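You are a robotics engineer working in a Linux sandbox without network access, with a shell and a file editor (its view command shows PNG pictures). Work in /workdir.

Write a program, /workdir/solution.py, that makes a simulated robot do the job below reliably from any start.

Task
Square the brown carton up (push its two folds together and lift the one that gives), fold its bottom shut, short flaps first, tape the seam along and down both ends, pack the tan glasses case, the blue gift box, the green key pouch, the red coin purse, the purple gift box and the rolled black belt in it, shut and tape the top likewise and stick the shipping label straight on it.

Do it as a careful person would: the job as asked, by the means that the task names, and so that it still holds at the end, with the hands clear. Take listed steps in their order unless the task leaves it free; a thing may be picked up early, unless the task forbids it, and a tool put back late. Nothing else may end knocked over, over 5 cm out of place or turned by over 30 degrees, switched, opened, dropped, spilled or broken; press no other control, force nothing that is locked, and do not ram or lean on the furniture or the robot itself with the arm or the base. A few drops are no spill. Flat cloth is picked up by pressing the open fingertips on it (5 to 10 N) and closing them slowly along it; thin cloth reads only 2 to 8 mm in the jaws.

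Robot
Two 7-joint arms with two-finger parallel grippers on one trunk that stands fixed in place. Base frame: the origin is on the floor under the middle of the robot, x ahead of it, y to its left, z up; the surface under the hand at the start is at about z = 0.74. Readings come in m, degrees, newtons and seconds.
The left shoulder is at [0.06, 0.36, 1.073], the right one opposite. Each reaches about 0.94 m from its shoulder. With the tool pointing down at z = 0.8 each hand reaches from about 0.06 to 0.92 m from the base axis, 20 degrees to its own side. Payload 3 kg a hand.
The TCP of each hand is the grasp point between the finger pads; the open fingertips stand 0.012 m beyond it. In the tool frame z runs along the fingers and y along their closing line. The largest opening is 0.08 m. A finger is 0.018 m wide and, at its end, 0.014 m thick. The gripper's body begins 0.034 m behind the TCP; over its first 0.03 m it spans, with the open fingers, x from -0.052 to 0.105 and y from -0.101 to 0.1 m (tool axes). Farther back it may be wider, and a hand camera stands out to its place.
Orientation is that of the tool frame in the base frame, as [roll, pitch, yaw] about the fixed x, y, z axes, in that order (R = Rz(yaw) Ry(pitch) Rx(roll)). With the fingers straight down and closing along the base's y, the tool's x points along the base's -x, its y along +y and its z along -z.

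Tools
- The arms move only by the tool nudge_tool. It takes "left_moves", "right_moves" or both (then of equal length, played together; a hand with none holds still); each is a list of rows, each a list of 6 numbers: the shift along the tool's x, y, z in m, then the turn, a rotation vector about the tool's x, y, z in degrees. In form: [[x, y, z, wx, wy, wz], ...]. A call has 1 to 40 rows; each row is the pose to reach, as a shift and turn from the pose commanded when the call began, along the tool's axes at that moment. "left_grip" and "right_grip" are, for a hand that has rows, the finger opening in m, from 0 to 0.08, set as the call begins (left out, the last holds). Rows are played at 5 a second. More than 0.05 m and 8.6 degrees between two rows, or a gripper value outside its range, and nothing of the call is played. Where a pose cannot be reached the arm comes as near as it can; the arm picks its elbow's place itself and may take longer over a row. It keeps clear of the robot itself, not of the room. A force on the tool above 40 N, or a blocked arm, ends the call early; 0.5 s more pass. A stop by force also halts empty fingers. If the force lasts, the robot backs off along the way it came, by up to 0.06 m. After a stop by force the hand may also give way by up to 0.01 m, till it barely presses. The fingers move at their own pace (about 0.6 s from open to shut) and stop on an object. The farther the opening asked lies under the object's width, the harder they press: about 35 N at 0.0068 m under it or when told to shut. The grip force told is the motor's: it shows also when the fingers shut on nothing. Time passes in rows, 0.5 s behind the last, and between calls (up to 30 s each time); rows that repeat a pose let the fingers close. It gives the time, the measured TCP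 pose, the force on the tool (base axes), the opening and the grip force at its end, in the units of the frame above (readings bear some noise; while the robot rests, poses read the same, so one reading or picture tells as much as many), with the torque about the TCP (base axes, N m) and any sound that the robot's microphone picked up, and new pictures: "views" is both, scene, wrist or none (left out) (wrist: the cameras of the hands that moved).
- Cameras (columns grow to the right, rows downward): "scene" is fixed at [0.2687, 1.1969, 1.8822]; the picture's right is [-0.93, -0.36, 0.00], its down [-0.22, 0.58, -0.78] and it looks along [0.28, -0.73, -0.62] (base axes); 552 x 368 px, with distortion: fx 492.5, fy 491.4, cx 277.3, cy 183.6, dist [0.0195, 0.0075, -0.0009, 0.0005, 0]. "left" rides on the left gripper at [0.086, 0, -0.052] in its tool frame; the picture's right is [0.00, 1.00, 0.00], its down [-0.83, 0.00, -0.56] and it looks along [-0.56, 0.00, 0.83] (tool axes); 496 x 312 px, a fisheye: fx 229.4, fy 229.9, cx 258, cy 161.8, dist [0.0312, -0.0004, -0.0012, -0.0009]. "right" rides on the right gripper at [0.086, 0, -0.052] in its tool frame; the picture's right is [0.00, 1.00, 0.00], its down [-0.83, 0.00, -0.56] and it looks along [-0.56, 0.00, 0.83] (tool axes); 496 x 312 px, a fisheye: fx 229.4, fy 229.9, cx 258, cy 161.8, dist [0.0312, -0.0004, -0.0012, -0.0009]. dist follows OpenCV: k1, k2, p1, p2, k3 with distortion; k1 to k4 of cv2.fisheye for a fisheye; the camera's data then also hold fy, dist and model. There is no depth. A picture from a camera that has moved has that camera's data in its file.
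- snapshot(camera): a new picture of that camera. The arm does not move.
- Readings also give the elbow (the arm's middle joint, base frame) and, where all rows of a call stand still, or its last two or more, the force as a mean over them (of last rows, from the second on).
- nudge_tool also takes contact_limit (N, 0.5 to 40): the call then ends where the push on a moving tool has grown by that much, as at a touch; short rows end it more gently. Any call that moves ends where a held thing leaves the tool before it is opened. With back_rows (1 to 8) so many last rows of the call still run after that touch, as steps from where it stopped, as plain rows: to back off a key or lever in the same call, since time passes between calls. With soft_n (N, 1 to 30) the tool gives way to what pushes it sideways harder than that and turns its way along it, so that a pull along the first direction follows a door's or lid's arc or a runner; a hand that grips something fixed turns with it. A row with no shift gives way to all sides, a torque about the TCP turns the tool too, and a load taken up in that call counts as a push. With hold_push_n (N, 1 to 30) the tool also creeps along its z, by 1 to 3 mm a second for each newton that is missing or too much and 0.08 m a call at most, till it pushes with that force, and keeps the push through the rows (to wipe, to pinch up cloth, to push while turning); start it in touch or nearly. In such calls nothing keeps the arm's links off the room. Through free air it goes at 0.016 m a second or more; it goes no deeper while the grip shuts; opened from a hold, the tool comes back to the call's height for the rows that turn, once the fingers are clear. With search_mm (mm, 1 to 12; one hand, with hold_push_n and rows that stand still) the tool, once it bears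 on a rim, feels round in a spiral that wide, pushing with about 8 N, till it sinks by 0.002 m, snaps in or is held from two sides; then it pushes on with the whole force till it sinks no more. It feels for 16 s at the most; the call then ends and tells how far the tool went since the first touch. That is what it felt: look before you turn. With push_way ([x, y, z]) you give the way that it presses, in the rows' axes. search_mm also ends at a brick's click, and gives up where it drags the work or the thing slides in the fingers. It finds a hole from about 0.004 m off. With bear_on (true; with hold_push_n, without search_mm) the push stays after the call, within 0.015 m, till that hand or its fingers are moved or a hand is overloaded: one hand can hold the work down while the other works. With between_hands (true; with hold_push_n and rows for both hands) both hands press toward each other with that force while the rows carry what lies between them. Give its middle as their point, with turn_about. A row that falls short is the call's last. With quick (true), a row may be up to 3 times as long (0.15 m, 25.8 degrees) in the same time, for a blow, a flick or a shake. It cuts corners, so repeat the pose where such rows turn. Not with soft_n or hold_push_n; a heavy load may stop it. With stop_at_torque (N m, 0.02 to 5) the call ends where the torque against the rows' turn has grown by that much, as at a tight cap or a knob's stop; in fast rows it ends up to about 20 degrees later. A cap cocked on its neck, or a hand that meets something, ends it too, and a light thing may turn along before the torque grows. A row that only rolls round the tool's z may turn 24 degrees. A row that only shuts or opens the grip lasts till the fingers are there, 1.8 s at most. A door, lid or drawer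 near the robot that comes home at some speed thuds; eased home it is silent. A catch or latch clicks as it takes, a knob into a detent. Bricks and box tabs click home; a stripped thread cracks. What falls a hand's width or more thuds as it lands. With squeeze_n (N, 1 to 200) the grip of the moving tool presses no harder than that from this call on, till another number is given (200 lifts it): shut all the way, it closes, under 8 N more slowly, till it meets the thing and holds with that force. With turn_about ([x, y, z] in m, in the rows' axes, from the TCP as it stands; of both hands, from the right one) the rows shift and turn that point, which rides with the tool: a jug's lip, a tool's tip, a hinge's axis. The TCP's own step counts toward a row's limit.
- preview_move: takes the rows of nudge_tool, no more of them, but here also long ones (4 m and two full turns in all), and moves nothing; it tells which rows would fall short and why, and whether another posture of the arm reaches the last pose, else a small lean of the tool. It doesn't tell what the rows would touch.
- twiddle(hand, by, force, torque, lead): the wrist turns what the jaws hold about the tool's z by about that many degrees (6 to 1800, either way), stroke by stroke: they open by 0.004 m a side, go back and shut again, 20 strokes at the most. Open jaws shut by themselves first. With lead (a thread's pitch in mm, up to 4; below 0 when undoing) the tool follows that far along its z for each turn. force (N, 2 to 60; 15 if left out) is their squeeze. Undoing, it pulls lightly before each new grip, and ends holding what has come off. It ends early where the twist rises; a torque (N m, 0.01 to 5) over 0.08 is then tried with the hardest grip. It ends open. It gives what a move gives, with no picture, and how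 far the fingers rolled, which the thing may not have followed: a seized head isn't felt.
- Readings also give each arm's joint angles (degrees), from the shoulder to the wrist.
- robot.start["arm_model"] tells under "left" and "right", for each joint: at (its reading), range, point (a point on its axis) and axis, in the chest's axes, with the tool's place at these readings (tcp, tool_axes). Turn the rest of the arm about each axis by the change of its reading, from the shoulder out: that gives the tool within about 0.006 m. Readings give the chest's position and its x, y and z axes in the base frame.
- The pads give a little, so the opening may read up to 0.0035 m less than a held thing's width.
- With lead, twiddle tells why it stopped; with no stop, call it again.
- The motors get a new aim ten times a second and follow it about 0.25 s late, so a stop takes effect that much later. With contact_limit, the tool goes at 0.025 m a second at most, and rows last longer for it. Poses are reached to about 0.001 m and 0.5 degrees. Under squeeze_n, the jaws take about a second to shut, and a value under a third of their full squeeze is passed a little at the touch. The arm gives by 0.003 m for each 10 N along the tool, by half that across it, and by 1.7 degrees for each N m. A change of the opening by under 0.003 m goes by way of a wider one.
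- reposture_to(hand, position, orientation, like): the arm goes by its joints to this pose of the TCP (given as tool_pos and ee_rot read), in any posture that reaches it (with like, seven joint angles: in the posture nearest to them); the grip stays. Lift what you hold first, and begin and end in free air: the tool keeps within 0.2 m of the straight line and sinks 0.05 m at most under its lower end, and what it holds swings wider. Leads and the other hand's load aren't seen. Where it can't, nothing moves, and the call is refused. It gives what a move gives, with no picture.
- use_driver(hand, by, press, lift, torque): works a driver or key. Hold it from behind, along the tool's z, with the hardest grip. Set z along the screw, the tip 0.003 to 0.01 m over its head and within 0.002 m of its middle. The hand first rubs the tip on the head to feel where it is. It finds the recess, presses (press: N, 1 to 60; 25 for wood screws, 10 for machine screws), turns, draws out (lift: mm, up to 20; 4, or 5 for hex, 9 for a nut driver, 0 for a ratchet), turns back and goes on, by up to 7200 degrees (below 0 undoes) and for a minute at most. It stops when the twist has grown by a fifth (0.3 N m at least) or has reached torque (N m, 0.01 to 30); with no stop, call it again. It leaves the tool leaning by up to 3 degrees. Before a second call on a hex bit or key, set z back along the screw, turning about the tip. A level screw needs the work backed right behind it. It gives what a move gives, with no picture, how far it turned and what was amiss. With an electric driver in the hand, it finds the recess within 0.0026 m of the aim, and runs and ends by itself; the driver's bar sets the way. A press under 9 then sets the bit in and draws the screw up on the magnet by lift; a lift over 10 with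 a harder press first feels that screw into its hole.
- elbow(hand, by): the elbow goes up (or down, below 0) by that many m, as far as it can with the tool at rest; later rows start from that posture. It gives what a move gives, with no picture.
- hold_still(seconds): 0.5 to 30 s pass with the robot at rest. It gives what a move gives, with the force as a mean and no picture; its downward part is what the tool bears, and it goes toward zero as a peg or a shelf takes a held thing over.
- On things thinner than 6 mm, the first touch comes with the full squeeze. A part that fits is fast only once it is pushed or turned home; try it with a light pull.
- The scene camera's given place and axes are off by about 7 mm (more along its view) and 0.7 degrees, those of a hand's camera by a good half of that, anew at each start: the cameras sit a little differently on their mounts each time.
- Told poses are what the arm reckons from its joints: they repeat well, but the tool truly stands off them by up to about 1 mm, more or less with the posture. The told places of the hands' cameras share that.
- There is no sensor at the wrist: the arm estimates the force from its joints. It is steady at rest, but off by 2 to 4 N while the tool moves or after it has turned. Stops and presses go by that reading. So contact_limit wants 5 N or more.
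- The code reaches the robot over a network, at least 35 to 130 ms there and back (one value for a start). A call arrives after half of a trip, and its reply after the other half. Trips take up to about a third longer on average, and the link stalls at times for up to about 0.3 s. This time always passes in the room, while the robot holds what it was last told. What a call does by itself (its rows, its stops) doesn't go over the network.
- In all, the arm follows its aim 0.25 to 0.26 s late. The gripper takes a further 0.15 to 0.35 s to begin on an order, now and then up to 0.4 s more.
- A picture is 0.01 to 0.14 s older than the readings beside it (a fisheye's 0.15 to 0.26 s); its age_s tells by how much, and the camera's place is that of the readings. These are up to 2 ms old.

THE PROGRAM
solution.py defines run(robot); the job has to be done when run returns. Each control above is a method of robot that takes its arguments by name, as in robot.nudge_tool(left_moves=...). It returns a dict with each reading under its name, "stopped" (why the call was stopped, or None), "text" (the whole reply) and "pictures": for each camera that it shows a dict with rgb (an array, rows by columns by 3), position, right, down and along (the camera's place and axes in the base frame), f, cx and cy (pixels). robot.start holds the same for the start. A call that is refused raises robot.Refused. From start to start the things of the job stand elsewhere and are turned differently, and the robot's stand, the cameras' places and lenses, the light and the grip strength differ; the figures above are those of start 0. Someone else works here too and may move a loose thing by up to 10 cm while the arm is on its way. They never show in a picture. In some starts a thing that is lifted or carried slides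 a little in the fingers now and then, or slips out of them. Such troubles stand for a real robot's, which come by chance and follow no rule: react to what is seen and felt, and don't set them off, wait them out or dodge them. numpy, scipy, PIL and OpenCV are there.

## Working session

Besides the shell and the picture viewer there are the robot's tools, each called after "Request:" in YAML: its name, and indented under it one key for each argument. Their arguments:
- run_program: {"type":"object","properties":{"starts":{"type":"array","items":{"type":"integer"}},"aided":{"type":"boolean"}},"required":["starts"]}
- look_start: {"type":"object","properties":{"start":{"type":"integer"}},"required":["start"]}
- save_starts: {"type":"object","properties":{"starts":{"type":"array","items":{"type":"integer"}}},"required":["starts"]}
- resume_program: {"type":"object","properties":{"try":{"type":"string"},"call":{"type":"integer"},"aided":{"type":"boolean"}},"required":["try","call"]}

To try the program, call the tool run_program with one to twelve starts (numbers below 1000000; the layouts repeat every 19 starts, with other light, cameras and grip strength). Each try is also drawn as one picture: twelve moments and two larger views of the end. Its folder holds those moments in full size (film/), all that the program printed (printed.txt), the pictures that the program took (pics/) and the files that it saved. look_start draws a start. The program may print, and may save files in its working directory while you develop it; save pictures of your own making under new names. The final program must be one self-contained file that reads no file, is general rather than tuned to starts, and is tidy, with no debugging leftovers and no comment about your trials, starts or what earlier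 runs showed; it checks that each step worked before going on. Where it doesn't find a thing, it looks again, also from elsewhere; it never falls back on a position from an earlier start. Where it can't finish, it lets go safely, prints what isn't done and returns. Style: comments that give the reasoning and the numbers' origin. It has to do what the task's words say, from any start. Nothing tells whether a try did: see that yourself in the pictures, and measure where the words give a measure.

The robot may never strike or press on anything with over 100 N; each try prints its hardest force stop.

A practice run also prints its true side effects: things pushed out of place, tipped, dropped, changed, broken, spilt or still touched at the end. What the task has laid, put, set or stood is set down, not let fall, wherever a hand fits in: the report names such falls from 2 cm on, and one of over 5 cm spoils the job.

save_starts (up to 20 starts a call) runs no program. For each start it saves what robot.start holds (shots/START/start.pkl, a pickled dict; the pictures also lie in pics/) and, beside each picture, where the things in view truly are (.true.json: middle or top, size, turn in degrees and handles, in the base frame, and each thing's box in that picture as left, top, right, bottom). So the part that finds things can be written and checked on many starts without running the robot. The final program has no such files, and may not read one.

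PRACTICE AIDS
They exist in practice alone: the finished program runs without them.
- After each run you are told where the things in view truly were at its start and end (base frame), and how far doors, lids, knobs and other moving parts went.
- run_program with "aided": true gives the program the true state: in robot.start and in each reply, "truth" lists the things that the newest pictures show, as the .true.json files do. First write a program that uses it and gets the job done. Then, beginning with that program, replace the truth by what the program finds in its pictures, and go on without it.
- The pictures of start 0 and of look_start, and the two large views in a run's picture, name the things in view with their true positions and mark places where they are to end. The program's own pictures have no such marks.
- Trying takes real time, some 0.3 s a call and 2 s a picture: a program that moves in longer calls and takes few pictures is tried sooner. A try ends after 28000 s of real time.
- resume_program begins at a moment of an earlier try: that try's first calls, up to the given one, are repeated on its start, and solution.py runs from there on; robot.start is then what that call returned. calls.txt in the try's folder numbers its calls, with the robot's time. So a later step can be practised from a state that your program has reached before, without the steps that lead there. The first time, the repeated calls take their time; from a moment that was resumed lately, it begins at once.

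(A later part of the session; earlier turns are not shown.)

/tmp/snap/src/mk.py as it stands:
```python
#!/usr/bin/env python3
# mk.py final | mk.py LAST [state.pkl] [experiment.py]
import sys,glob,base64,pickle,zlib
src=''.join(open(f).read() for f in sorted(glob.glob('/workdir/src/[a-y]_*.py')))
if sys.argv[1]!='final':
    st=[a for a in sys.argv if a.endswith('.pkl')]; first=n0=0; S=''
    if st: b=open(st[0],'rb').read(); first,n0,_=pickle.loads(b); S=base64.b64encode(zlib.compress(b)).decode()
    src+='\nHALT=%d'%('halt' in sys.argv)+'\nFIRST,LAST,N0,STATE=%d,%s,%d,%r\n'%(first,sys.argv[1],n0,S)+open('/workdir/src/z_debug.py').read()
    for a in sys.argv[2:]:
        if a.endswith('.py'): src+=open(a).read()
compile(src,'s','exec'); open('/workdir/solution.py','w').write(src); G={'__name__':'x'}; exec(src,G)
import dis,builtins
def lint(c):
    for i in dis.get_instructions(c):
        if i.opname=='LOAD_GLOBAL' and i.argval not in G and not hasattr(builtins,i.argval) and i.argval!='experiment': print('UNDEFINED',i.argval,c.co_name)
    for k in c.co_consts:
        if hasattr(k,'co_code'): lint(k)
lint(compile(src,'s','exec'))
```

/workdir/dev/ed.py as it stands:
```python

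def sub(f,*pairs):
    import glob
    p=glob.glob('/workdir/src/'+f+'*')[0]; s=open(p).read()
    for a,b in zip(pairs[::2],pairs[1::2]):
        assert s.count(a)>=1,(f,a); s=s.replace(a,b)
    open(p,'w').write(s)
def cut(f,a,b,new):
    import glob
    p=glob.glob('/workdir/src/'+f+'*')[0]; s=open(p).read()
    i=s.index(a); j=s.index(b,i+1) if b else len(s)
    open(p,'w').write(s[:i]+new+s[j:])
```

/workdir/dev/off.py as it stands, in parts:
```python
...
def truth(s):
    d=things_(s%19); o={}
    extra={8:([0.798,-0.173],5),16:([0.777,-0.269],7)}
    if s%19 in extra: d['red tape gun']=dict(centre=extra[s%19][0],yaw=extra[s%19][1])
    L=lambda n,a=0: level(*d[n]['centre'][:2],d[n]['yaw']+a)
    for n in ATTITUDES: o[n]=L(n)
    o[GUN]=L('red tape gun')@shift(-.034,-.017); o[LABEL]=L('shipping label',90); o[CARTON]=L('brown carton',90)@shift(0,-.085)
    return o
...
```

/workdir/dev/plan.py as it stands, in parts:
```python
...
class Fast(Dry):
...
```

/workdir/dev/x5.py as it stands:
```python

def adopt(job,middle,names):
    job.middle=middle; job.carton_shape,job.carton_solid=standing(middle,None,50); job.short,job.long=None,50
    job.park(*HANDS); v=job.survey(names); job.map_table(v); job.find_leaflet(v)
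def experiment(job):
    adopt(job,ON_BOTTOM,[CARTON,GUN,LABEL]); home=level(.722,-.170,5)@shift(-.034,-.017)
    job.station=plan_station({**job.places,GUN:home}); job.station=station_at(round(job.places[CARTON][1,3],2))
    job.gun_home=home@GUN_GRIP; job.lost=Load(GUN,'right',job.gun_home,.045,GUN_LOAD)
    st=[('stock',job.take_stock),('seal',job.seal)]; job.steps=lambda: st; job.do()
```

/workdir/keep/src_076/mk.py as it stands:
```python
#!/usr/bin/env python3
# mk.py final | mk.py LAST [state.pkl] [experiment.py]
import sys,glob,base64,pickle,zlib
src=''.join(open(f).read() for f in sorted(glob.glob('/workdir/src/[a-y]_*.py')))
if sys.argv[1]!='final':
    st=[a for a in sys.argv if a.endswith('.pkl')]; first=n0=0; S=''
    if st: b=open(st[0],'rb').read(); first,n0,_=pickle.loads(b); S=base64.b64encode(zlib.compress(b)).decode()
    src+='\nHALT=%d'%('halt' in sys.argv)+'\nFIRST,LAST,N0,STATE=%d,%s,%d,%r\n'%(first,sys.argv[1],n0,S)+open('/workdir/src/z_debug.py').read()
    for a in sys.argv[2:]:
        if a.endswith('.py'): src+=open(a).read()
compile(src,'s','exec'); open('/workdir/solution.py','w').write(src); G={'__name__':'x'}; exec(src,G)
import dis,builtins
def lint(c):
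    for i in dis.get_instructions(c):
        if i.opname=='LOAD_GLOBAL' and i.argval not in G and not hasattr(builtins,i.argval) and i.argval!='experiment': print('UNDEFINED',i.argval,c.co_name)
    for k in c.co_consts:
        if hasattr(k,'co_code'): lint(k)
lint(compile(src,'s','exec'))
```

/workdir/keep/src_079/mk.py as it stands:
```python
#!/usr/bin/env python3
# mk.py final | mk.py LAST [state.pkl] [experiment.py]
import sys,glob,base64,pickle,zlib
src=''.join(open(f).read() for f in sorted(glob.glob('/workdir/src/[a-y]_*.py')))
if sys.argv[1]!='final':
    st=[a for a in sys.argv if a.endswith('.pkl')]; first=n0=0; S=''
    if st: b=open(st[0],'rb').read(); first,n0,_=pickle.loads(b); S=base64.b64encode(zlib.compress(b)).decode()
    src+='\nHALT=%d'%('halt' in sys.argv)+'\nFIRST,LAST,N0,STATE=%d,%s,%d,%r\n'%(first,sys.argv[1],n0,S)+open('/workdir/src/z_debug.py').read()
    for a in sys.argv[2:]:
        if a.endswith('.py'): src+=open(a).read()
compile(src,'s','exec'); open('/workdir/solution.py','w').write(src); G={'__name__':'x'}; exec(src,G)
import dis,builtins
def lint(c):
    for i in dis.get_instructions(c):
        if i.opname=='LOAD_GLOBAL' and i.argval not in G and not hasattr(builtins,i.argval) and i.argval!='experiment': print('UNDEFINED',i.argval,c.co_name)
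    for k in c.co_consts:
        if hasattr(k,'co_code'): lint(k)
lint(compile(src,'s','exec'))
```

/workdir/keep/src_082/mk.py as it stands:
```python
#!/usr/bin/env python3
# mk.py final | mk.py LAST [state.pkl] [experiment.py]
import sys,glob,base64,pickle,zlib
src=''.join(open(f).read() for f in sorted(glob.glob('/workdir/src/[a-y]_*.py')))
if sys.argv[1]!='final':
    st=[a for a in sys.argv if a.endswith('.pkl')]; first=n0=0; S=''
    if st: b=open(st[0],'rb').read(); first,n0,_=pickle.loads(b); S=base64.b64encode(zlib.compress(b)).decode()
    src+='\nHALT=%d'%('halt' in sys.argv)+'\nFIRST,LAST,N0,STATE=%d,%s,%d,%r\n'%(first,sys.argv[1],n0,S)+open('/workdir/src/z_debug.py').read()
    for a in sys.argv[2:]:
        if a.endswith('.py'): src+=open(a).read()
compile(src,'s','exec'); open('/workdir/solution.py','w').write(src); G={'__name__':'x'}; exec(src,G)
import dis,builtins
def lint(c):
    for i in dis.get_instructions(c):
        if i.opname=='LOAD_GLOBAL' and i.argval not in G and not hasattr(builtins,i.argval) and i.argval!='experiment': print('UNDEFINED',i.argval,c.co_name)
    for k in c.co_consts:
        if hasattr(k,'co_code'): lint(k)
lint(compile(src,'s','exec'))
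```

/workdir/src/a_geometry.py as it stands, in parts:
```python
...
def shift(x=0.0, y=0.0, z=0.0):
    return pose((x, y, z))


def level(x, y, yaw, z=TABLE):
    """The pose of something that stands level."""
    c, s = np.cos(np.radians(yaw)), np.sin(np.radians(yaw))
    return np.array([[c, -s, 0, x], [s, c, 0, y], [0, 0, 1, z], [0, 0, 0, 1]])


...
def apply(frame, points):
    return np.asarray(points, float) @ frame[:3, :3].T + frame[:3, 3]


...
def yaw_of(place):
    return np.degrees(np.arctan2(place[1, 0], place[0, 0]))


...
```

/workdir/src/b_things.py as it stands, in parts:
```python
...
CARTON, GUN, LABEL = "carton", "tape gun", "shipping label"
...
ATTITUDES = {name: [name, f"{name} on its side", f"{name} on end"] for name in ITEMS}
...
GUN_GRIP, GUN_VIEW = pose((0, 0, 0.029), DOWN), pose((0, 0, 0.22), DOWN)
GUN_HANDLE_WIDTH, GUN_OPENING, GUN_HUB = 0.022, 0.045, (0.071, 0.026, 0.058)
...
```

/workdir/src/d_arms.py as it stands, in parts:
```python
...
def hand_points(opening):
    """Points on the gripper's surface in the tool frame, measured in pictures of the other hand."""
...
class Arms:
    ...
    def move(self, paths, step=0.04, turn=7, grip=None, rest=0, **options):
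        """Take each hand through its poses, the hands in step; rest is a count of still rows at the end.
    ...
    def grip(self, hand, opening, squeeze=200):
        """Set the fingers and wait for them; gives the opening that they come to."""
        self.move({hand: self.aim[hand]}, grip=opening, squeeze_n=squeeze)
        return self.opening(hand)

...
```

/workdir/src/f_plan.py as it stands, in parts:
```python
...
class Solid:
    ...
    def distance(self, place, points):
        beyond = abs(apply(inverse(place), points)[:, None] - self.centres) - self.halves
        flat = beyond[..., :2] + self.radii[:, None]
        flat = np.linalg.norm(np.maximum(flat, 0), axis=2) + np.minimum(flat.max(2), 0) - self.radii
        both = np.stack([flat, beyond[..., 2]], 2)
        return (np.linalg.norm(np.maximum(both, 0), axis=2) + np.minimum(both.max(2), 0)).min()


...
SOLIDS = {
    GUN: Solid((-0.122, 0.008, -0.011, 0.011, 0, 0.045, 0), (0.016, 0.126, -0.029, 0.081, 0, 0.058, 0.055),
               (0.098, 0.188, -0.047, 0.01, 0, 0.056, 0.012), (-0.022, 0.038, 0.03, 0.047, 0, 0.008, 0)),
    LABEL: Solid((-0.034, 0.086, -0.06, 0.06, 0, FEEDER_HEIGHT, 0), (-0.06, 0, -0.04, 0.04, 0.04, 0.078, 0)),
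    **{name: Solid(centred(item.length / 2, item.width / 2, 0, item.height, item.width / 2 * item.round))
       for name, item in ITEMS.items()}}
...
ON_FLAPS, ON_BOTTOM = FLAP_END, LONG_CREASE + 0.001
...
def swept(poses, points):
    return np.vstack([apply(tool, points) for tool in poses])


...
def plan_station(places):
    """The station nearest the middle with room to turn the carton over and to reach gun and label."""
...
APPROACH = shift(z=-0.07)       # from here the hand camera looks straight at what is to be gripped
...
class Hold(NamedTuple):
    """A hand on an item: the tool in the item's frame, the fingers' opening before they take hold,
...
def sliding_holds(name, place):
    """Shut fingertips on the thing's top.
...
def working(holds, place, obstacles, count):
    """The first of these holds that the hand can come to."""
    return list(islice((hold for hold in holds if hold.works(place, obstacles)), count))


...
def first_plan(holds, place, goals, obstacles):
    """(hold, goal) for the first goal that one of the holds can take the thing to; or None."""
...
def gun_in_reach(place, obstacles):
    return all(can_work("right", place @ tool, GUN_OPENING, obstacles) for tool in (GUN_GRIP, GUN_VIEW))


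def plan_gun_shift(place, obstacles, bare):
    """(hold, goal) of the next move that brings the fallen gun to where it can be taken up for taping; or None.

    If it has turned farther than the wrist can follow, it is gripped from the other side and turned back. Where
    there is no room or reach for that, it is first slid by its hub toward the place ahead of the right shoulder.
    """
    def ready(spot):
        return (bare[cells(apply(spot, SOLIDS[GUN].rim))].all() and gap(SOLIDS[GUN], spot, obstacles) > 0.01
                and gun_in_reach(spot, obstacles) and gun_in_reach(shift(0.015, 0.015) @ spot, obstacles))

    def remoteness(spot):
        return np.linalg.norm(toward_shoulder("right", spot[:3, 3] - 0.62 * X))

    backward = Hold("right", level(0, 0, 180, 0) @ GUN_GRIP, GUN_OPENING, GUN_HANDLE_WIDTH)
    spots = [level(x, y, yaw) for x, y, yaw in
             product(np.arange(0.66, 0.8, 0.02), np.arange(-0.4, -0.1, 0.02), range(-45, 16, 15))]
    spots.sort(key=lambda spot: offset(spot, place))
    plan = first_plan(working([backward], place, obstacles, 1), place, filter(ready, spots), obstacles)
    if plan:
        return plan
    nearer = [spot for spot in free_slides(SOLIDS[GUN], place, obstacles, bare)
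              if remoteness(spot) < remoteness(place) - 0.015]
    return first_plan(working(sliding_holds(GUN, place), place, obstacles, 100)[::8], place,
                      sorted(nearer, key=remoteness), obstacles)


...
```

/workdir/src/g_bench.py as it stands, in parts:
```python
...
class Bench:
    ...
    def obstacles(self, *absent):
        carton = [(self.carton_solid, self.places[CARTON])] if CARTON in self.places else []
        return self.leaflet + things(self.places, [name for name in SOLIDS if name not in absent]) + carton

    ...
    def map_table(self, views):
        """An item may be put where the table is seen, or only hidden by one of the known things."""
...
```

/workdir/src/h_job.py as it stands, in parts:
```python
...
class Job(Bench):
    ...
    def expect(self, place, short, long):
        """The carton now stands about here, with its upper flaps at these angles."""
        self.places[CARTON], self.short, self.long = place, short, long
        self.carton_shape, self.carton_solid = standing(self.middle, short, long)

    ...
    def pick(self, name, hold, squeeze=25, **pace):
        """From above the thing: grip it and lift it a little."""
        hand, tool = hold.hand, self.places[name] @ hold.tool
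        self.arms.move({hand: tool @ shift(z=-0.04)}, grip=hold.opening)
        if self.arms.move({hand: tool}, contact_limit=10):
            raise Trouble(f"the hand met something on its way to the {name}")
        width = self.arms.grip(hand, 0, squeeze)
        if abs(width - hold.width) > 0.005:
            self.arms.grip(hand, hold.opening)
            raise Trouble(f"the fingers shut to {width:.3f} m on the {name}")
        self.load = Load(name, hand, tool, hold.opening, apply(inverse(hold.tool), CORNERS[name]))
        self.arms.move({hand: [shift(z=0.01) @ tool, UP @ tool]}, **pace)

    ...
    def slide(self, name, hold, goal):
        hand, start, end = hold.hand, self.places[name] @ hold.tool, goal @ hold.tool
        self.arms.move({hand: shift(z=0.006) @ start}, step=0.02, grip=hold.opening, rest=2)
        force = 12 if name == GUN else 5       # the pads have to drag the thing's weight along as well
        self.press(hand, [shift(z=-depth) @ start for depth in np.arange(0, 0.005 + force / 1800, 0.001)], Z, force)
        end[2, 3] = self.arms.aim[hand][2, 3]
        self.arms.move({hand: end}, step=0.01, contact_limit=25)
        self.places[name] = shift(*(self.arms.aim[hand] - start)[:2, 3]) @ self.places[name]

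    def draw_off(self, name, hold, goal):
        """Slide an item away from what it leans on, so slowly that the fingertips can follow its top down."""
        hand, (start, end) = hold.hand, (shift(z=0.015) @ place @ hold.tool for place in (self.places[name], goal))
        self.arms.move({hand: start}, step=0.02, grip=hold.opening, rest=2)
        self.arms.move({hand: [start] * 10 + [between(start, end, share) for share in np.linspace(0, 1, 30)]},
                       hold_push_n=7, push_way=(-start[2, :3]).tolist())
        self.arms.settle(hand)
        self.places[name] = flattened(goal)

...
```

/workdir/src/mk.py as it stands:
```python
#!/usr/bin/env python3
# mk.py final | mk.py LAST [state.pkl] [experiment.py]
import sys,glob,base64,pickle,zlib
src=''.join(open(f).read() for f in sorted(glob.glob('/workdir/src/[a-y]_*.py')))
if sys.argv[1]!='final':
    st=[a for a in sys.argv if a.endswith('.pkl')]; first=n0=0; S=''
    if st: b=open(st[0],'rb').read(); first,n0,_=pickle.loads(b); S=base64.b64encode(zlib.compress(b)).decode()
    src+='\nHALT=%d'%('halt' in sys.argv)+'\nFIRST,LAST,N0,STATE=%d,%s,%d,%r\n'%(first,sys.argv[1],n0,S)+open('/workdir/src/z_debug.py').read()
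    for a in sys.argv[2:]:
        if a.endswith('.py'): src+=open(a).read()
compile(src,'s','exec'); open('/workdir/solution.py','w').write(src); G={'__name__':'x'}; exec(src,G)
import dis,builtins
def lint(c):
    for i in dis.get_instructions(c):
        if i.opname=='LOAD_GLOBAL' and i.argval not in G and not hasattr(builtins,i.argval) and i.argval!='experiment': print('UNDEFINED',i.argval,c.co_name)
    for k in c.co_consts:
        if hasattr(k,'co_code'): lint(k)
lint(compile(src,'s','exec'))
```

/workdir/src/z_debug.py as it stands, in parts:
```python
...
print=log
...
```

```bash
cd /workdir && cat dev/gun.py; sed -n 60,110p src/b_things.py; ls runs/084_start347/pics | head -40
```

```text
# the gun at random landing places: can it be gripped, or slid to where it can?
exec(open('/workdir/dev/plan.py').read().split("def sim")[0])
def sim(i):
    r=np.random.default_rng(i); k=i%19; j=Fast(truth(k)); j.k=k; j.places.update(j.P); j.map_table(None); j.station=plan_station(j.places); top=i%2
    j.middle=ON_BOTTOM if top else ON_FLAPS; j.expect(j.station,None,50)
    for n in ATTITUDES:
        if top or abs(j.places[n][1,3]-j.station[1,3])<.3: del j.places[n]
    ob=j.obstacles(GUN)
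    while 1:
        T=level(r.uniform(.68,.92),j.station[1,3]+r.uniform(-.4,.03),r.uniform(-140,-30))@shift(-.071,-.026)
        if gap(SOLIDS[GUN],T,ob)>0: break
    t0=time.process_time(); o='direct'
    P=T
    for _ in range(4):
        if gun_in_reach(P,ob): break
        p=plan_gun_shift(P,ob,j.bare); o=o.replace('direct','')
        if not p: o+='NONE slides %d presses %d'%(len(free_slides(SOLIDS[GUN],P,ob,j.bare)),len(working(sliding_holds(GUN,P),P,ob,3))); break
        o+='%s %s %s %d; '%('carry' if p[0].width else 'slide',p[0].hand,np.round((p[1]-P)[:2,3],2),yaw_of(p[1])); P=p[1]
    return i,k,'top' if top else 'bot',np.round(apply(T,GUN_HUB)[:2]-[0,j.station[1,3]],2),round(yaw_of(T)),o,round(time.process_time()-t0)
if __name__=='__main__':
    from multiprocessing import Pool
    R=[]
    for r in Pool(2).imap(sim,eval(sys.argv[1])):
        R.append(r)
        if r[5]!='direct': print(*r,flush=True)
    print(len(R),'direct',sum(r[5]=='direct' for r in R),'none',sum('NONE' in r[5] for r in R))

CASE, PURSE, BELT = "tan glasses case", "red coin purse", "rolled black belt"
BLUE, GREEN, PURPLE = "blue gift box", "green key pouch", "purple gift box"
CARTON, GUN, LABEL = "carton", "tape gun", "shipping label"
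ITEMS = {
    GREEN: Item(["green"], 0.084, 0.040, 0.022, padded=True),
    PURSE: Item(["red"], 0.074, 0.050, 0.024, padded=True),
    CASE: Item(["tan", "tape", "card"], 0.134, 0.049, 0.032, padded=True),
    PURPLE: Item(["purple"], 0.070, 0.045, 0.028),
    BLUE: Item(["blue"], 0.095, 0.058, 0.022),
    BELT: Item(["dark", "beige"], 0.056, 0.056, 0.030),
}
# What has slipped from the fingers may land on a narrow face; until it is laid flat it counts as another item.
ATTITUDES = {name: [name, f"{name} on its side", f"{name} on end"] for name in ITEMS}
ITEMS.update({ATTITUDES[name][index]: Item(item.shape.colours, along, item.height, up, item.padded)
              for name, item in ITEMS.items()
              for index, along, up in ((1, item.length, item.width), (2, item.width, item.length))})

# The gun lies on its side. It is gripped as near its heavy roll as the fingers fit; its frame is on
# the table under that place, x toward the roller. It is known by its red handle and hub.
GUN_GRIP, GUN_VIEW = pose((0, 0, 0.029), DOWN), pose((0, 0, 0.22), DOWN)
GUN_HANDLE_WIDTH, GUN_OPENING, GUN_HUB = 0.022, 0.045, (0.071, 0.026, 0.058)
GUN_SHAPE = Shape(["red"], [0.042], [prism(rectangle(-0.120, 0.008, -0.011, 0.011), 0.015, 0.043),
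                                     prism(disc(*GUN_HUB[:2], 0.038), 0.053, 0.055)])

# The label's frame is on the table under its middle, x from its free end into the feeder.
LABEL_LENGTH, LABEL_WIDTH, FEEDER_HEIGHT = 0.114, 0.076, 0.075
LABEL_OUTLINE = rectangle(-LABEL_LENGTH / 2, LABEL_LENGTH / 2, -LABEL_WIDTH / 2, LABEL_WIDTH / 2)
LABEL_SHAPE = Shape(["white"], [FEEDER_HEIGHT], [prism(LABEL_OUTLINE, FEEDER_HEIGHT - 0.0002, FEEDER_HEIGHT)])

# The carton: inner length and width, board, flaps, and the flaps' creases from the walls' middle.
LENGTH, WIDTH, BOARD, FLAP = 0.240, 0.170, 0.004, 0.085
SHORT_CREASE, LONG_CREASE = 0.047, 0.051
END, FLANK = LENGTH / 2 + BOARD, WIDTH / 2 + BOARD      # outer faces of the short and long walls
FLAP_END = LONG_CREASE + FLAP
FOLD = (LENGTH + WIDTH) / 2                             # the flat carton's folds from its middle
CARD = ["card", "tan", "tape", "beige"]                 # card looks richer in shadow, paler at a slant

# The flat carton's frame: x along its folds, away from the robot. The right fold is the higher.
FLAT_SHAPE = Shape(["card"], [0.007], [prism(rectangle(-FLAP_END, FLAP_END, -FOLD, 0.032), 0.010, 0.014),
                                       prism(rectangle(-0.132, 0.132, -FOLD, FOLD), 0.005, 0.008),
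                                       prism(rectangle(-FLAP_END, FLAP_END, -0.032, FOLD), 0.0, 0.004)], 0.008)


def tube_shape(angle):
    """The opened carton lying on a long wall, its short walls at this angle to the table.

    As with the flat one, its frame is under the middle between the folds.
    """
    rise = WIDTH * np.array([-cos(angle), sin(angle)]) + [0, BOARD]
    left, right = (np.array([side * (LENGTH / 2 + BOARD * sin(angle)) - rise[0] / 2, BOARD / 2]) for side in (1, -1))
448_right.json
448_right.png
451_left.json
451_left.png
452_right.json
452_right.png
454_left.json
454_left.png
455_right.json
455_right.png
457_left.json
457_left.png
458_right.json
458_right.png
461_left.json
461_left.png
462_right.json
462_right.png
464_left.json
464_left.png
465_right.json
465_right.png
467_left.json
467_left.png
468_right.json
468_right.png
473_right.json
473_right.png
505_left.json
505_left.png
506_right.json
506_right.png
508_left.json
508_left.png
509_right.json
509_right.png
511_left.json
511_left.png
512_right.json
512_right.png
```

View /workdir/runs/084_start347/pics/473_right.png

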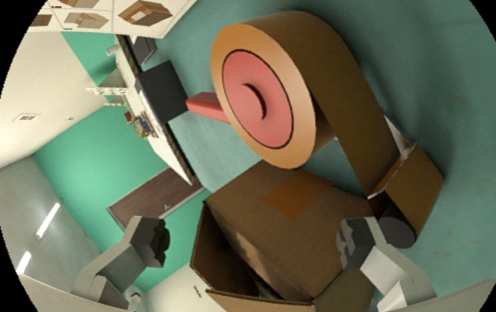

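```bash
cd /workdir && cat runs/084_start347/pics/473_right.json; echo; sed -n 424,432p runs/084_start347/calls.txt | cut -c1-400; cat src/d_arms.py
```

```text
{"position": [0.8951, -0.1106, 0.8757], "right": [-0.3637, -0.5456, -0.7551], "down": [-0.8384, -0.1617, 0.5206], "along": [-0.4061, 0.8223, -0.3985], "f": 229.4, "cx": 258.0, "cy": 161.8, "fy": 229.9, "dist": [0.0312, -0.0004, -0.0012, -0.0009], "model": "fisheye", "age_s": 0.24}
424 1151.1 s reposture_to
425 1157.3 s nudge_tool
426 1157.4 s snapshot
427 1160.0 s nudge_tool
428 1160.7 s nudge_tool
429 1162.3 s nudge_tool
430 1163.5 s nudge_tool
431 1164.6 s nudge_tool
432 1165.8 s nudge_tool
# ---------------------------------------------------------------------------- the arms

# The arm as robot.start["arm_model"] gives it, with all joints at zero. The elbow's lower limit
# is raised to 30 degrees, since the arm is fully stretched at 27.
JOINT_LIMITS = np.array([[-164, 164], [-99, 99], [-164, 164], [30, 174],
                         [-164, 164], [-33, 179], [-209, 119]], float)
SPARE = np.array([3, 3, 3, 3, 5, 6, 8])     # plans keep this far from the limits
WRIST_OFFSET, WRIST_TO_TCP = 0.088, 0.207
LINKS = np.array([[0, 0, 0], [0, 0, 0], [0, 0, 0], [0.0825, 0, 0.316],
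                  [-0.0825, 0, 0.384], [0, 0, 0], [-WRIST_OFFSET, 0, 0]])
ARM_RADIUS = 0.058
SHOULDER = {hand: np.array([0.06, 0.36 * SIDE[hand], 1.073]) for hand in HANDS}
# Each hand rests ahead of its shoulder, above the tallest the carton ever stands (0.272 m).
PARK = {hand: pose((0.56, 0.38 * SIDE[hand], 1.08), DOWN) for hand in HANDS}
PARK_JOINTS = np.array([0, -8, 0, 127, 0, 62, 0], float)


def forward(hand, joints):
    """The tool's pose, and the place and axis of each joint."""
    place, rotation, places, axes = SHOULDER[hand], np.eye(3), [], []
    for index, angle in enumerate(np.radians(joints)):
        place = place + rotation @ LINKS[index]
        axis = Y if index % 2 else -SIDE[hand] * Z
        places.append(place)
        axes.append(rotation @ axis)
        rotation = rotation @ cv2.Rodrigues(axis * angle)[0]
    return pose(place + WRIST_TO_TCP * rotation[:, 2], rotation), np.array(places), np.array(axes)


def follow(hand, joints, path):
    """The joints along a path, by least joint motion as the robot does it; None if out of reach."""
    postures = []
    for goal in subdivide([forward(hand, joints)[0]] + list(path), 0.04, 8):
        for _ in range(15):
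            tool, places, axes = forward(hand, joints)
            miss = np.r_[goal[:3, 3] - tool[:3, 3], 0.3 * turn_vector(goal[:3, :3] @ tool[:3, :3].T)]
            if abs(miss).max() < 3e-4:
                break
            jacobian = np.vstack([np.cross(axes, tool[:3, 3] - places).T, 0.3 * axes.T])
            change = jacobian.T @ np.linalg.solve(jacobian @ jacobian.T + 1e-4 * np.eye(6), miss)
            joints = np.clip(joints + np.degrees(change), JOINT_LIMITS[:, 0] + SPARE, JOINT_LIMITS[:, 1] - SPARE)
        else:
            return None
        postures.append(joints)
    return postures


def subdivide(path, step, turn):
    """The poses after the first one, with more put in so that none is farther than step and turn."""
    poses = []
    for a, b in zip(path, path[1:]):
        count = steps_needed(a, b, step, turn)
        poses += [between(a, b, (i + 1) / count) for i in range(count)]
    return poses


def lean_and_twist(hand, tool, wrist_turn):
    """A tool's rotation as a twist about the vertical from DOWN, followed by a lean.

    Of the twists that differ by full turns, it is the one that suits this turn of the wrist's joints.
    """
    lean = unit(np.cross(-Z, tool[:3, 2])) * np.arccos(np.clip(-tool[2, 2], -1, 1))
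    upright = cv2.Rodrigues(-lean)[0] @ tool[:3, :3] @ DOWN
    ahead = tool[:3, 3] - SHOULDER[hand]
    expected = np.degrees(np.arctan2(ahead[1], ahead[0])) + SIDE[hand] * wrist_turn
    return lean, expected + wrap(np.degrees(np.arctan2(upright[1, 0], upright[0, 0])) - expected)


def swing(hand, joints, start, goal, count=8):
    """A straight way to the goal on which the wrist turns round the side that its range allows."""
    lean0, twist0 = lean_and_twist(hand, start, joints[6] + 0.8 * joints[4])
    # The last joint's range is lopsided; the flatter the hand, the more the forearm's turn makes up for that.
    lean1, twist1 = lean_and_twist(hand, goal, JOINT_LIMITS[6].mean() * abs(goal[2, 2]))
    return [pose(start[:3, 3] * (1 - s) + goal[:3, 3] * s,
                 cv2.Rodrigues(lean0 * (1 - s) + lean1 * s)[0] @ rot(Z, twist0 * (1 - s) + twist1 * s) @ DOWN)
            for s in np.linspace(0, 1, count + 1)[1:]]


def from_park(hand, path):
    """The joints along a path that is begun from the resting pose; None if out of reach."""
    arrival = follow(hand, PARK_JOINTS, swing(hand, PARK_JOINTS, PARK[hand], path[0]))
    return arrival and follow(hand, arrival[-1], path)


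def hand_points(opening):
    """Points on the gripper's surface in the tool frame, measured in pictures of the other hand."""
    half = opening / 2
    fingers = [(x, side * y, z) for side in (1, -1) for x in (-FINGER_HALF_WIDTH, 0, FINGER_HALF_WIDTH)
               for y, z in ((half, TIP), (half + FINGER_THICKNESS, TIP), (half, -0.004),
                            (half + FINGER_THICKNESS, -0.004), (half + 0.025, -0.020))]
    body = product((-0.02, 0.02), np.linspace(-0.1, 0.1, 13), (-0.034, -0.1))
    housing = product((-0.053,), (-0.025, 0, 0.025), (-0.045, -0.08))
    camera = [(x, y, z) for y in (-0.016, 0.016) for x, z in ((0.06, -0.05), (0.105, -0.047), (0.115, -0.064))]
    wrist = [(x, y, -0.13) for x, y in disc(0, 0, 0.044)[::2]]
    return np.array([*fingers, *body, *housing, *camera, *wrist])


def arm_points(hand, joints):
    """Middles of balls of ARM_RADIUS that fill the wrist and the near half of the forearm.

    The forearm holds the wrist from one side, and so bulges toward the robot's middle.
    """
    _, places, axes = forward(hand, joints)
    return np.array([places[6]] + [places[5] + share * (places[3] - places[5]) - SIDE[hand] * bulge * axes[5]
                                   for share, bulge in ((0, 0), (0, 0.075), (0.2, 0.055), (0.4, 0.045), (0.55, 0))])


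class Slipped(Trouble):
    """What a hand held has left its fingers."""


class OutOfReach(Trouble):
    """An arm did not get to a pose."""


class Arms:
    """Moves the hands to poses in the base frame, and keeps the newest readings."""

    def __init__(self, robot):
        self.robot, self.reply = robot, robot.start
        self.aim = {hand: self.tool(hand) for hand in HANDS}
        self.sounds = ""        # what was heard since this was last emptied
        self.trail = []         # the rows since the hands were last in free air, with the fingers' openings

    def tool(self, hand):
        turn = Rotation.from_euler("xyz", self.reply[f"{hand}_ee_rot"], degrees=True)
        return pose(self.reply[f"{hand}_tool_pos"], turn.as_matrix())

    def joints(self, hand):
        return np.array(self.reply[f"{hand}_joint angles"], float)

    def force(self, hand):
        return np.array(self.reply.get(f"{hand}_mean force", self.reply[f"{hand}_wrist_force"]), float)

    def opening(self, hand):
        return self.reply[f"{hand}_grip_width"]

    def move(self, paths, step=0.04, turn=7, grip=None, rest=0, **options):
        """Take each hand through its poses, the hands in step; rest is a count of still rows at the end.

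        Gives True if a contact_limit ended the move. Any other stop raises Trouble.
        """
        paths = {hand: [self.aim[hand]] + (path if isinstance(path, list) else [path])
                 for hand, path in paths.items()}
        rows = []
        for index in range(max(map(len, paths.values())) - 1):
            legs = {hand: (path + [path[-1]] * (index + 1))[index:index + 2] for hand, path in paths.items()}
            count = max(steps_needed(a, b, step, turn) for a, b in legs.values())
            rows += [{hand: between(a, b, (i + 1) / count) for hand, (a, b) in legs.items()} for i in range(count)]
        rows += rows[-1:] * rest
        if grip is not None:
            options.update({f"{hand}_grip": float(grip) for hand in paths})
        return any(self.play(rows[first:first + 40], options) for first in range(0, len(rows), 40))

    def land(self, goals):
        """Straight to poses that bear on something; the last 8 mm go slowly, as a quick touch peaks above 40 N."""
        paths = {}
        for hand, goal in goals.items():
            length = max(apart(self.aim[hand], goal)[0], 0.008)
            paths[hand] = [between(goal, self.aim[hand], left / length) for left in sweep(0.008, 0, 0.002)]
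        self.move(paths, step=0.015)

    def play(self, rows, options):
        """One call of nudge_tool, whose rows count from the pose that was last commanded."""
        moves = {}
        for hand in rows[0]:
            steps = [inverse(self.aim[hand]) @ row[hand] for row in rows]
            moves[f"{hand}_moves"] = [np.r_[s[:3, 3], np.degrees(turn_vector(s[:3, :3]))].tolist() for s in steps]
        before = {hand: self.aim[hand] for hand in rows[0]}
        openings = {f"{hand}_grip": min(self.opening(hand), 0.08) for hand in before if f"{hand}_grip" in options}
        self.reply = self.robot.nudge_tool(**moves, **options)
        self.sounds += str(self.reply.get("heard") or "")
        stopped, short = self.reply["stopped"], "out of reach" in self.reply["text"]
        for hand in rows[0]:
            self.aim[hand] = self.tool(hand) if stopped or short else rows[-1][hand]
        came_to = np.argmin([sum(offset(row[hand], self.aim[hand]) for hand in row) for row in rows])
        self.trail.append(([before] + rows[:came_to], openings))
        if stopped and "left the tool" in stopped:
            raise Slipped("the load slipped out of the fingers")
        if short:
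            raise OutOfReach("a hand could not reach its pose")
        if stopped and "changed by as much" not in stopped:
            raise Trouble(f"a move was stopped: {stopped}")
        return bool(stopped)

    def retrace(self):
        """Go back the way the hands came, which is known to be free."""
        for rows, openings in self.trail[::-1]:
            with suppress(Trouble):
                self.move({hand: [row[hand] for row in rows[::-1]] for hand in rows[0]}, **openings)
        self.trail = []

    def grip(self, hand, opening, squeeze=200):
        """Set the fingers and wait for them; gives the opening that they come to."""
        self.move({hand: self.aim[hand]}, grip=opening, squeeze_n=squeeze)
        return self.opening(hand)

    def wait(self, seconds):
        for part in np.diff(sweep(0, seconds, 30)):
            self.reply = self.robot.hold_still(seconds=float(part))

    def settle(self, hand):
        """In free air a hand is where it is aimed; this clears what a stop under load left unsure."""
        self.aim[hand], self.trail = self.tool(hand), []

    def straighten(self, hand):
        """Bring an arm by its joints to the resting posture, which all plans begin with."""
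        if abs(self.joints(hand) - PARK_JOINTS).max() > 12:
            self.reply = self.robot.reposture_to(hand=hand, position=PARK[hand][:3, 3].tolist(),
                                                 orientation=[180, 0, 180], like=PARK_JOINTS.tolist())
            self.settle(hand)
```

```bash
cd /workdir && cat > /tmp/e.py <<'EOF'
exec(open('/workdir/dev/ed.py').read())
sub('f_','''    backward = Hold("right", level(0, 0, 180, 0) @ GUN_GRIP, GUN_OPENING, GUN_HANDLE_WIDTH)
''','''    def only_on_hub(hold):      # a leaning hand must not come down on the gun's other parts
        points = np.vstack([apply(hold.tool @ APPROACH, hand_points(0.08)),
                            swept([hold.tool @ shift(z=-0.03), hold.tool], hand_points(hold.opening))])
        return SOLIDS[GUN].distance(shift(z=-0.007), points) > 0.006

    backward = Hold("right", level(0, 0, 180, 0) @ GUN_GRIP, GUN_OPENING, GUN_HANDLE_WIDTH)
''','''    return first_plan(working(sliding_holds(GUN, place), place, obstacles, 100)[::8], place,
                      sorted(nearer, key=remoteness), obstacles)
''','''    presses = working(filter(only_on_hub, sliding_holds(GUN, place)), place, obstacles, 100)
    return first_plan(presses[::8], place, sorted(nearer, key=remoteness), obstacles)
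''')
sub('h_','''        self.arms.move({hand: shift(z=0.006) @ start}, step=0.02, grip=hold.opening, rest=2)
''','''        self.arms.grip(hand, hold.opening)
        self.arms.move({hand: shift(z=0.006) @ start}, step=0.02, rest=2)
''','''        self.arms.move({hand: start}, step=0.02, grip=hold.opening, rest=2)
''','''        self.arms.grip(hand, hold.opening)
        self.arms.move({hand: start}, step=0.02, rest=2)
''')
EOF
python3 /tmp/e.py && cat > dev/gun1.py <<'EOF'
exec(open('/workdir/dev/plan.py').read().split("def sim")[0])
k=347%19; j=Fast(truth(k)); j.k=k; j.places.update(j.P); j.map_table(None); j.station=plan_station(j.places)
j.middle=ON_BOTTOM; j.expect(level(.635,.068,-8.1),None,50)
for n in ATTITUDES: del j.places[n]
ob=j.obstacles(GUN); P=level(.845,.099,-98)
for _ in range(4):
    t0=time.process_time()
    if gun_in_reach(P,ob): print('ok'); break
    p=plan_gun_shift(P,ob,j.bare)
    if not p: print('none'); break
    print('carry' if p[0].width else 'slide',p[0].hand,np.round(p[1][:2,3],3),yaw_of(p[1]),np.round((P@p[0].tool)[:3],3),time.process_time()-t0); P=p[1]
EOF
OMP_NUM_THREADS=1 python3 dev/gun1.py
```

```text
slide right [0.858 0.051] -98.0 [[ 0.919  0.377  0.112  0.829]
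 [ 0.227 -0.74   0.633  0.016]
 [ 0.321 -0.557 -0.766  0.819]] 31.83420658
slide right [ 0.763 -0.114] -98.0 [[-0.883 -0.342  0.321  0.867]
 [-0.116  0.823  0.557 -0.018]
 [-0.455  0.455 -0.766  0.819]] 26.463739628
carry right [ 0.76 -0.16] -45.0 [[-0.139 -0.99   0.     0.763]
 [-0.99   0.139  0.    -0.114]
 [ 0.     0.    -1.     0.769]] 0.31012325700000076
ok
```

```bash
cd /workdir && src/mk.py 25 dev/x5.py
```

```text
(no output)
```

Request:
resume_program:
  try: "082_start347"
  call: 402
  aided: true

```text
start 347: the program ran to its end; ended at 1835 s after 265 calls; force stops 0; side effects: none; picture: runs/085_start347/film.png
truly, at the start (base frame, m): brown carton middle [0.743, 0.198, 0.742], turned -98.0 degrees; tan glasses case middle [0.701, 0.576, 0.756], turned 5.0 degrees; brown carton inside top [0.699, 0.204, 0.828], turned -98.0 degrees; blue gift box middle [0.823, -0.374, 0.751], turned -111.0 degrees; green key pouch middle [0.696, -0.303, 0.751], turned -1.0 degrees; red coin purse middle [0.74, 0.378, 0.752], turned -2.0 degrees; purple gift box middle [0.921, -0.34, 0.754], turned -179.0 degrees; rolled black belt middle [0.63, 0.402, 0.755], turned -79.0 degrees; shipping label middle [0.868, 0.401, 0.815], turned -89.0 degrees; red tape gun middle [0.725, -0.173, 0.769], turned 5.0 degrees; brown carton back wall middle [0.72, 0.029, 0.752], turned to 178.0 degrees (shut 90.0, open 0.0); brown carton back bottom flap middle [0.627, 0.042, 0.752], turned to 0.0 degrees (shut 90.0, open 0.0); brown carton left bottom flap middle [0.659, 0.245, 0.749], turned to 0.0 degrees (shut 90.0, open 0.0); brown carton back top flap middle [0.813, 0.017, 0.752], turned to 0.0 degrees (shut 90.0, open 0.0); brown carton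 front bottom flap middle [0.65, 0.21, 0.742], turned to 0.0 degrees (shut 90.0, open 0.0); brown carton left wall middle [0.748, 0.232, 0.749], turned to 2.0 degrees (shut 90.0, open 0.0)
truly, at the end (base frame, m): brown carton middle [0.622, -0.019, 0.792], turned 171.0 degrees; shipping label middle [0.868, 0.401, 0.815], turned -89.0 degrees; brown carton back top flap middle [0.639, 0.119, 0.869], turned to 53.2 degrees (shut 90.0, open 0.0); brown carton back wall middle [0.644, 0.154, 0.792], turned to 91.7 degrees (shut 90.0, open 0.0); brown carton right top flap middle [0.556, 0.081, 0.84], turned to 88.8 degrees (shut 90.0, open 0.0); brown carton right wall middle [0.513, 0.086, 0.792], turned to 88.3 degrees (shut 90.0, open 0.0); brown carton front top flap middle [0.628, 0.015, 0.869], turned to 53.0 degrees (shut 90.0, open 0.0); brown carton left top flap middle [0.711, 0.054, 0.84], turned to 88.8 degrees (shut 90.0, open 0.0)
truly, parts that move: brown carton back wall turns from 90 (shut) to 0 (open) degrees: 178 at the start, 91.7 to 178 on the way, 91.7 at the end; brown carton back bottom flap turns from 90 (shut) to 0 (open) degrees: 0 at the start, 0 to 90 on the way, 90 at the end; brown carton left bottom flap turns from 90 (shut) to 0 (open) degrees: 0 at the start, 0 to 89.7 on the way, 89.7 at the end; brown carton back top flap turns from 90 (shut) to 0 (open) degrees: 0 at the start, 0 to 90 on the way, 53.2 at the end; brown carton front bottom flap turns from 90 (shut) to 0 (open) degrees: 0 at the start, 0 to 90 on the way, 90 at the end; brown carton left wall turns from 90 (shut) to 0 (open) degrees: 2 at the start, 2 to 88.2 on the way, 88.2 at the end; brown carton front top flap turns from 90 (shut) to 0 (open) degrees: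 52.9 at the start, 52.9 to 89.7 on the way, 53 at the end; brown carton right top flap turns from 90 (shut) to 0 (open) degrees: 88.8 at the start, 88.8 to 89.7 on the way, 88.8 at the end
```

```bash
cd /workdir; sed -n 1,90p runs/085_start347/log.txt | cut -c1-170; cat runs/085_start347/printed.txt | tail
```

```text
 c1 t1083 |L 560 380 1080 F-3,-1,2 w80 |R 558 -379 1080 F3,2,2 w80 
 c2 t1086 |L 549 499 1080 F-3,-1,2 w80 |R 550 -60 1079 F2,3,2 w80 
 c3 snap ftf=53 rtf=89 btf=53 ltf=89 rw=88 bw=92 bbf=90
 c4 snap lbf=90
 c5 t1089 |L 551 140 1080 F-4,-1,3 w80 |R 550 -420 1080 F2,3,3 w80 
 c8 t1094 |L 720 330 1080 F-2,-2,1 w80 |R 721 -240 1079 F5,4,3 w80 
 c10 snap lw=88
SURVEY 6 cartcarton (634 67 -8.3) tape(1 0 1) ship(-1 -0 1)
 c11 t1112 |L 551 500 1079 F-4,-1,2 w80 |R 549 -60 1081 F2,2,2 w80 
 c14 t1115 |L 550 140 1081 F-3,-2,3 w80 |R 550 -420 1080 F2,3,2 w80 
 c17 t1120 |L 720 330 1080 F-4,-2,2 w80 |R 720 -240 1080 F4,5,3 w80 
FALLEN tape gun 845 99 740 mid 857 63 769 yaw -98 tilt 0 f0.78 ([0.856, 0.062, 0.769], -99.0, 0)
SHIFT tape gun right slide 858 50 740
 c20 t1155 |L 560 380 1081 F-2,1,3 w80 |R 560 -380 1080 F2,2,2 w80 
 c21 t1156 reposture_to |L 560 380 1080 F-4,0,1 w80 
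 c22 t1158 reposture_to |R 560 -380 1080 F3,3,2 w80 
 c23 t1166 |R 820 -29 871 F5,7,4 w80 
LOC tape (846 98 -98.2) err(1 -0 1) off 1 f0.90
 c25 t1167 |R 820 -29 871 F4,7,4 w3 
 c26 t1169 |R 830 16 825 F5,8,5 w3 
 c27 t1170 |R 830 15 825 F6,7,4 w3 
 c28 t1172 |R 830 15 819 F5,7,5 w3 
 c29 t1173 |R 830 15 818 F5,7,4 w3 
 c30 t1174 |R 830 15 817 F5,7,4 w3 
 c31 t1175 |R 830 15 816 F5,7,4 w3 
 c32 t1176 |R 830 15 815 F6,6,5 w3 
 c33 t1177 |R 830 15 815 F6,6,7 w3 
 c34 t1179 |R 830 15 815 F4,6,9 w3 
 c35 t1180 |R 830 15 815 F2,6,11 w3 
 c36 t1181 |R 830 15 815 F2,6,13 w3 
 c37 t1182 |R 831 15 815 F1,5,14 w3 
 c38 t1183 |R 831 15 815 F1,6,15 w2 
 c39 t1184 |R 831 15 815 F2,7,16 w2 
Trying to stock: the hand felt nothing where it was to press.
 c40 t1185 |R 831 15 815 F3,6,15 w3 
 c41 t1186 |R 831 15 815 F5,8,12 w3 
 c42 t1187 |R 831 15 815 F6,8,11 w3 
 c43 t1188 |R 831 15 815 F7,8,9 w3 
 c44 t1188 |R 831 15 815 F7,8,7 w3 
 c45 t1189 |R 830 15 815 F5,7,6 w3 
 c46 t1190 |R 830 15 815 F6,7,5 w3 
 c47 t1191 |R 830 15 816 F6,7,4 w3 
 c48 t1191 |R 830 15 817 F6,7,4 w3 
 c49 t1192 |R 830 15 819 F6,8,3 w3 
 c50 t1193 |R 830 15 819 F6,7,4 w3 
 c51 t1194 |R 830 16 826 F5,8,4 w3 
 c52 t1195 |R 830 15 825 F5,8,4 w3 
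 c53 t1196 |R 819 -27 871 F5,7,4 w3 
 c54 t1198 |R 820 -27 871 F5,7,4 w80 
 c55 t1206 |R 560 -379 1080 F2,3,1 w80 
 c56 t1209 |L 551 500 1080 F-4,-1,2 w80 |R 550 -60 1079 F3,3,3 w80 
 c59 t1212 |L 549 140 1079 F-5,-1,2 w80 |R 551 -420 1081 F2,3,2 w80 
 c62 t1217 |L 721 329 1080 F-2,-1,0 w80 |R 720 -240 1080 F4,5,2 w80 
FALLEN tape gun 845 98 740 mid 858 62 769 yaw -98 tilt 0 f0.77 ([0.857, 0.062, 0.769], -99.0, 0)
SHIFT tape gun right slide 858 50 740
 c65 t1252 |L 560 380 1080 F-4,0,2 w80 |R 560 -380 1079 F3,4,1 w80 
 c66 t1260 |R 822 -29 872 F6,6,4 w80 
LOC tape (846 98 -98.3) err(0 -0 1) off 1 f0.89
 c68 t1262 |R 822 -29 872 F6,6,4 w4 
 c69 t1263 |R 829 15 825 F5,7,4 w4 
 c70 t1264 |R 830 15 825 F5,8,4 w4 
 c71 t1266 |R 830 15 820 F5,7,4 w4 
 c72 t1267 |R 830 15 818 F5,7,4 w4 
 c73 t1268 |R 830 15 818 F5,7,4 w4 
 c74 t1269 |R 830 15 816 F5,7,4 w4 
 c75 t1270 |R 829 15 816 F5,7,4 w4 
 c76 t1272 |R 830 15 815 F4,7,6 w4 
 c77 t1273 |R 830 15 815 F3,6,8 w4 
 c78 t1274 |R 830 15 815 F2,6,10 w3 
 c79 t1275 |R 830 15 815 F2,5,12 w3 
 c80 t1276 |R 830 15 815 F1,5,14 w3 
 c81 t1277 |R 831 15 815 F1,6,15 w3 
 c82 t1279 |R 831 15 815 F4,7,16 w3 
 c83 t1281 |R 845 -33 815 F-1,2,11 w3 
 c84 t1282 |R 835 -77 861 F0,1,-1 w4 
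 c85 t1284 |R 835 -77 861 F-1,0,-1 w80 
 c86 t1290 |L 549 500 1080 F-2,1,2 w80 |R 550 -60 1079 F-3,-3,-3 w80 
 c89 t1294 |L 551 139 1080 F-3,2,1 w80 |R 548 -421 1078 F-4,-5,-4 w80 
 c92 t1299 |L 721 330 1080 F-2,0,0 w80 |R 720 -240 1080 F0,-1,-1 w80 
FALLEN tape gun 856 45 740 mid 868 9 769 yaw -98 tilt 0 f0.79 ([0.867, 0.009, 0.769], -98.0, 0)
SHIFT tape gun right slide 761 -120 740
 c95 t1329 |L 560 380 1079 F-3,-1,2 w80 |R 560 -380 1080 F-3,-5,-4 w80 
 c96 t1330 reposture_to |R 560 -380 1080 F-3,-5,-4 w80 
 c97 t1335 |R 849 -69 866 F-7,-9,-6 w80 
LOC tape (856 44 -97.8) err(1 -1 0) off 1 f0.90
 c99 t1340 |L 550 500 1080 F-4,-3,2 w80 |R 550 -60 1080 F-3,-4,-3 w80 
 c102 t1344 |L 551 140 1080 F-4,-1,1 w80 |R 550 -420 1078 F-4,-5,-2 w80 
 c105 t1349 |L 720 330 1080 F-1,0,1 w80 |R 720 -240 1080 F-1,-1,-2 w80 
FALLEN tape gun 856 45 740 mid 868 9 769 yaw -98 tilt 0 f0.80 ([0.867, 0.009, 0.769], -98.0, 0)
SHIFT tape gun right slide 761 -119 740
```

```bash
cd /workdir && grep -hE '^(FALLEN|LOST|SHIFT|LOC tape|Trying|TROUBLE|EXC|Not|Done)|STOP' runs/085_start347/log.txt | cut -c1-150 | sed -n 1,50p
```

```text
FALLEN tape gun 845 99 740 mid 857 63 769 yaw -98 tilt 0 f0.78 ([0.856, 0.062, 0.769], -99.0, 0)
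SHIFT tape gun right slide 858 50 740
LOC tape (846 98 -98.2) err(1 -0 1) off 1 f0.90
Trying to stock: the hand felt nothing where it was to press.
FALLEN tape gun 845 98 740 mid 858 62 769 yaw -98 tilt 0 f0.77 ([0.857, 0.062, 0.769], -99.0, 0)
SHIFT tape gun right slide 858 50 740
LOC tape (846 98 -98.3) err(0 -0 1) off 1 f0.89
FALLEN tape gun 856 45 740 mid 868 9 769 yaw -98 tilt 0 f0.79 ([0.867, 0.009, 0.769], -98.0, 0)
SHIFT tape gun right slide 761 -120 740
LOC tape (856 44 -97.8) err(1 -1 0) off 1 f0.90
FALLEN tape gun 856 45 740 mid 868 9 769 yaw -98 tilt 0 f0.80 ([0.867, 0.009, 0.769], -98.0, 0)
SHIFT tape gun right slide 761 -119 740
LOC tape (857 44 -97.8) err(2 -1 0) off 1 f0.90
FALLEN tape gun 856 45 740 mid 868 9 769 yaw -98 tilt 0 f0.80 ([0.867, 0.009, 0.769], -98.0, 0)
SHIFT tape gun right slide 761 -119 740
LOC tape (857 45 -97.8) err(2 -0 0) off 1 f0.91
FALLEN tape gun 856 45 740 mid 868 9 769 yaw -98 tilt 0 f0.80 ([0.867, 0.009, 0.769], -98.0, 0)
SHIFT tape gun right slide 761 -120 740
LOC tape (856 49 -97.9) err(1 3 0) off 4 f0.83
FALLEN tape gun 856 45 740 mid 868 9 769 yaw -98 tilt 0 f0.79 ([0.867, 0.009, 0.769], -98.0, 0)
Trying to seal: a hand could not reach its pose.
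Trying to seal: a hand could not reach its pose.
Trying to seal: a hand could not reach its pose.
Trying to seal: a hand could not reach its pose.
Trying to seal: a hand could not reach its pose.
Trying to seal: a hand could not reach its pose.
Trying to seal: a hand could not reach its pose.
Trying to seal: a hand could not reach its pose.
Not done: seal
```

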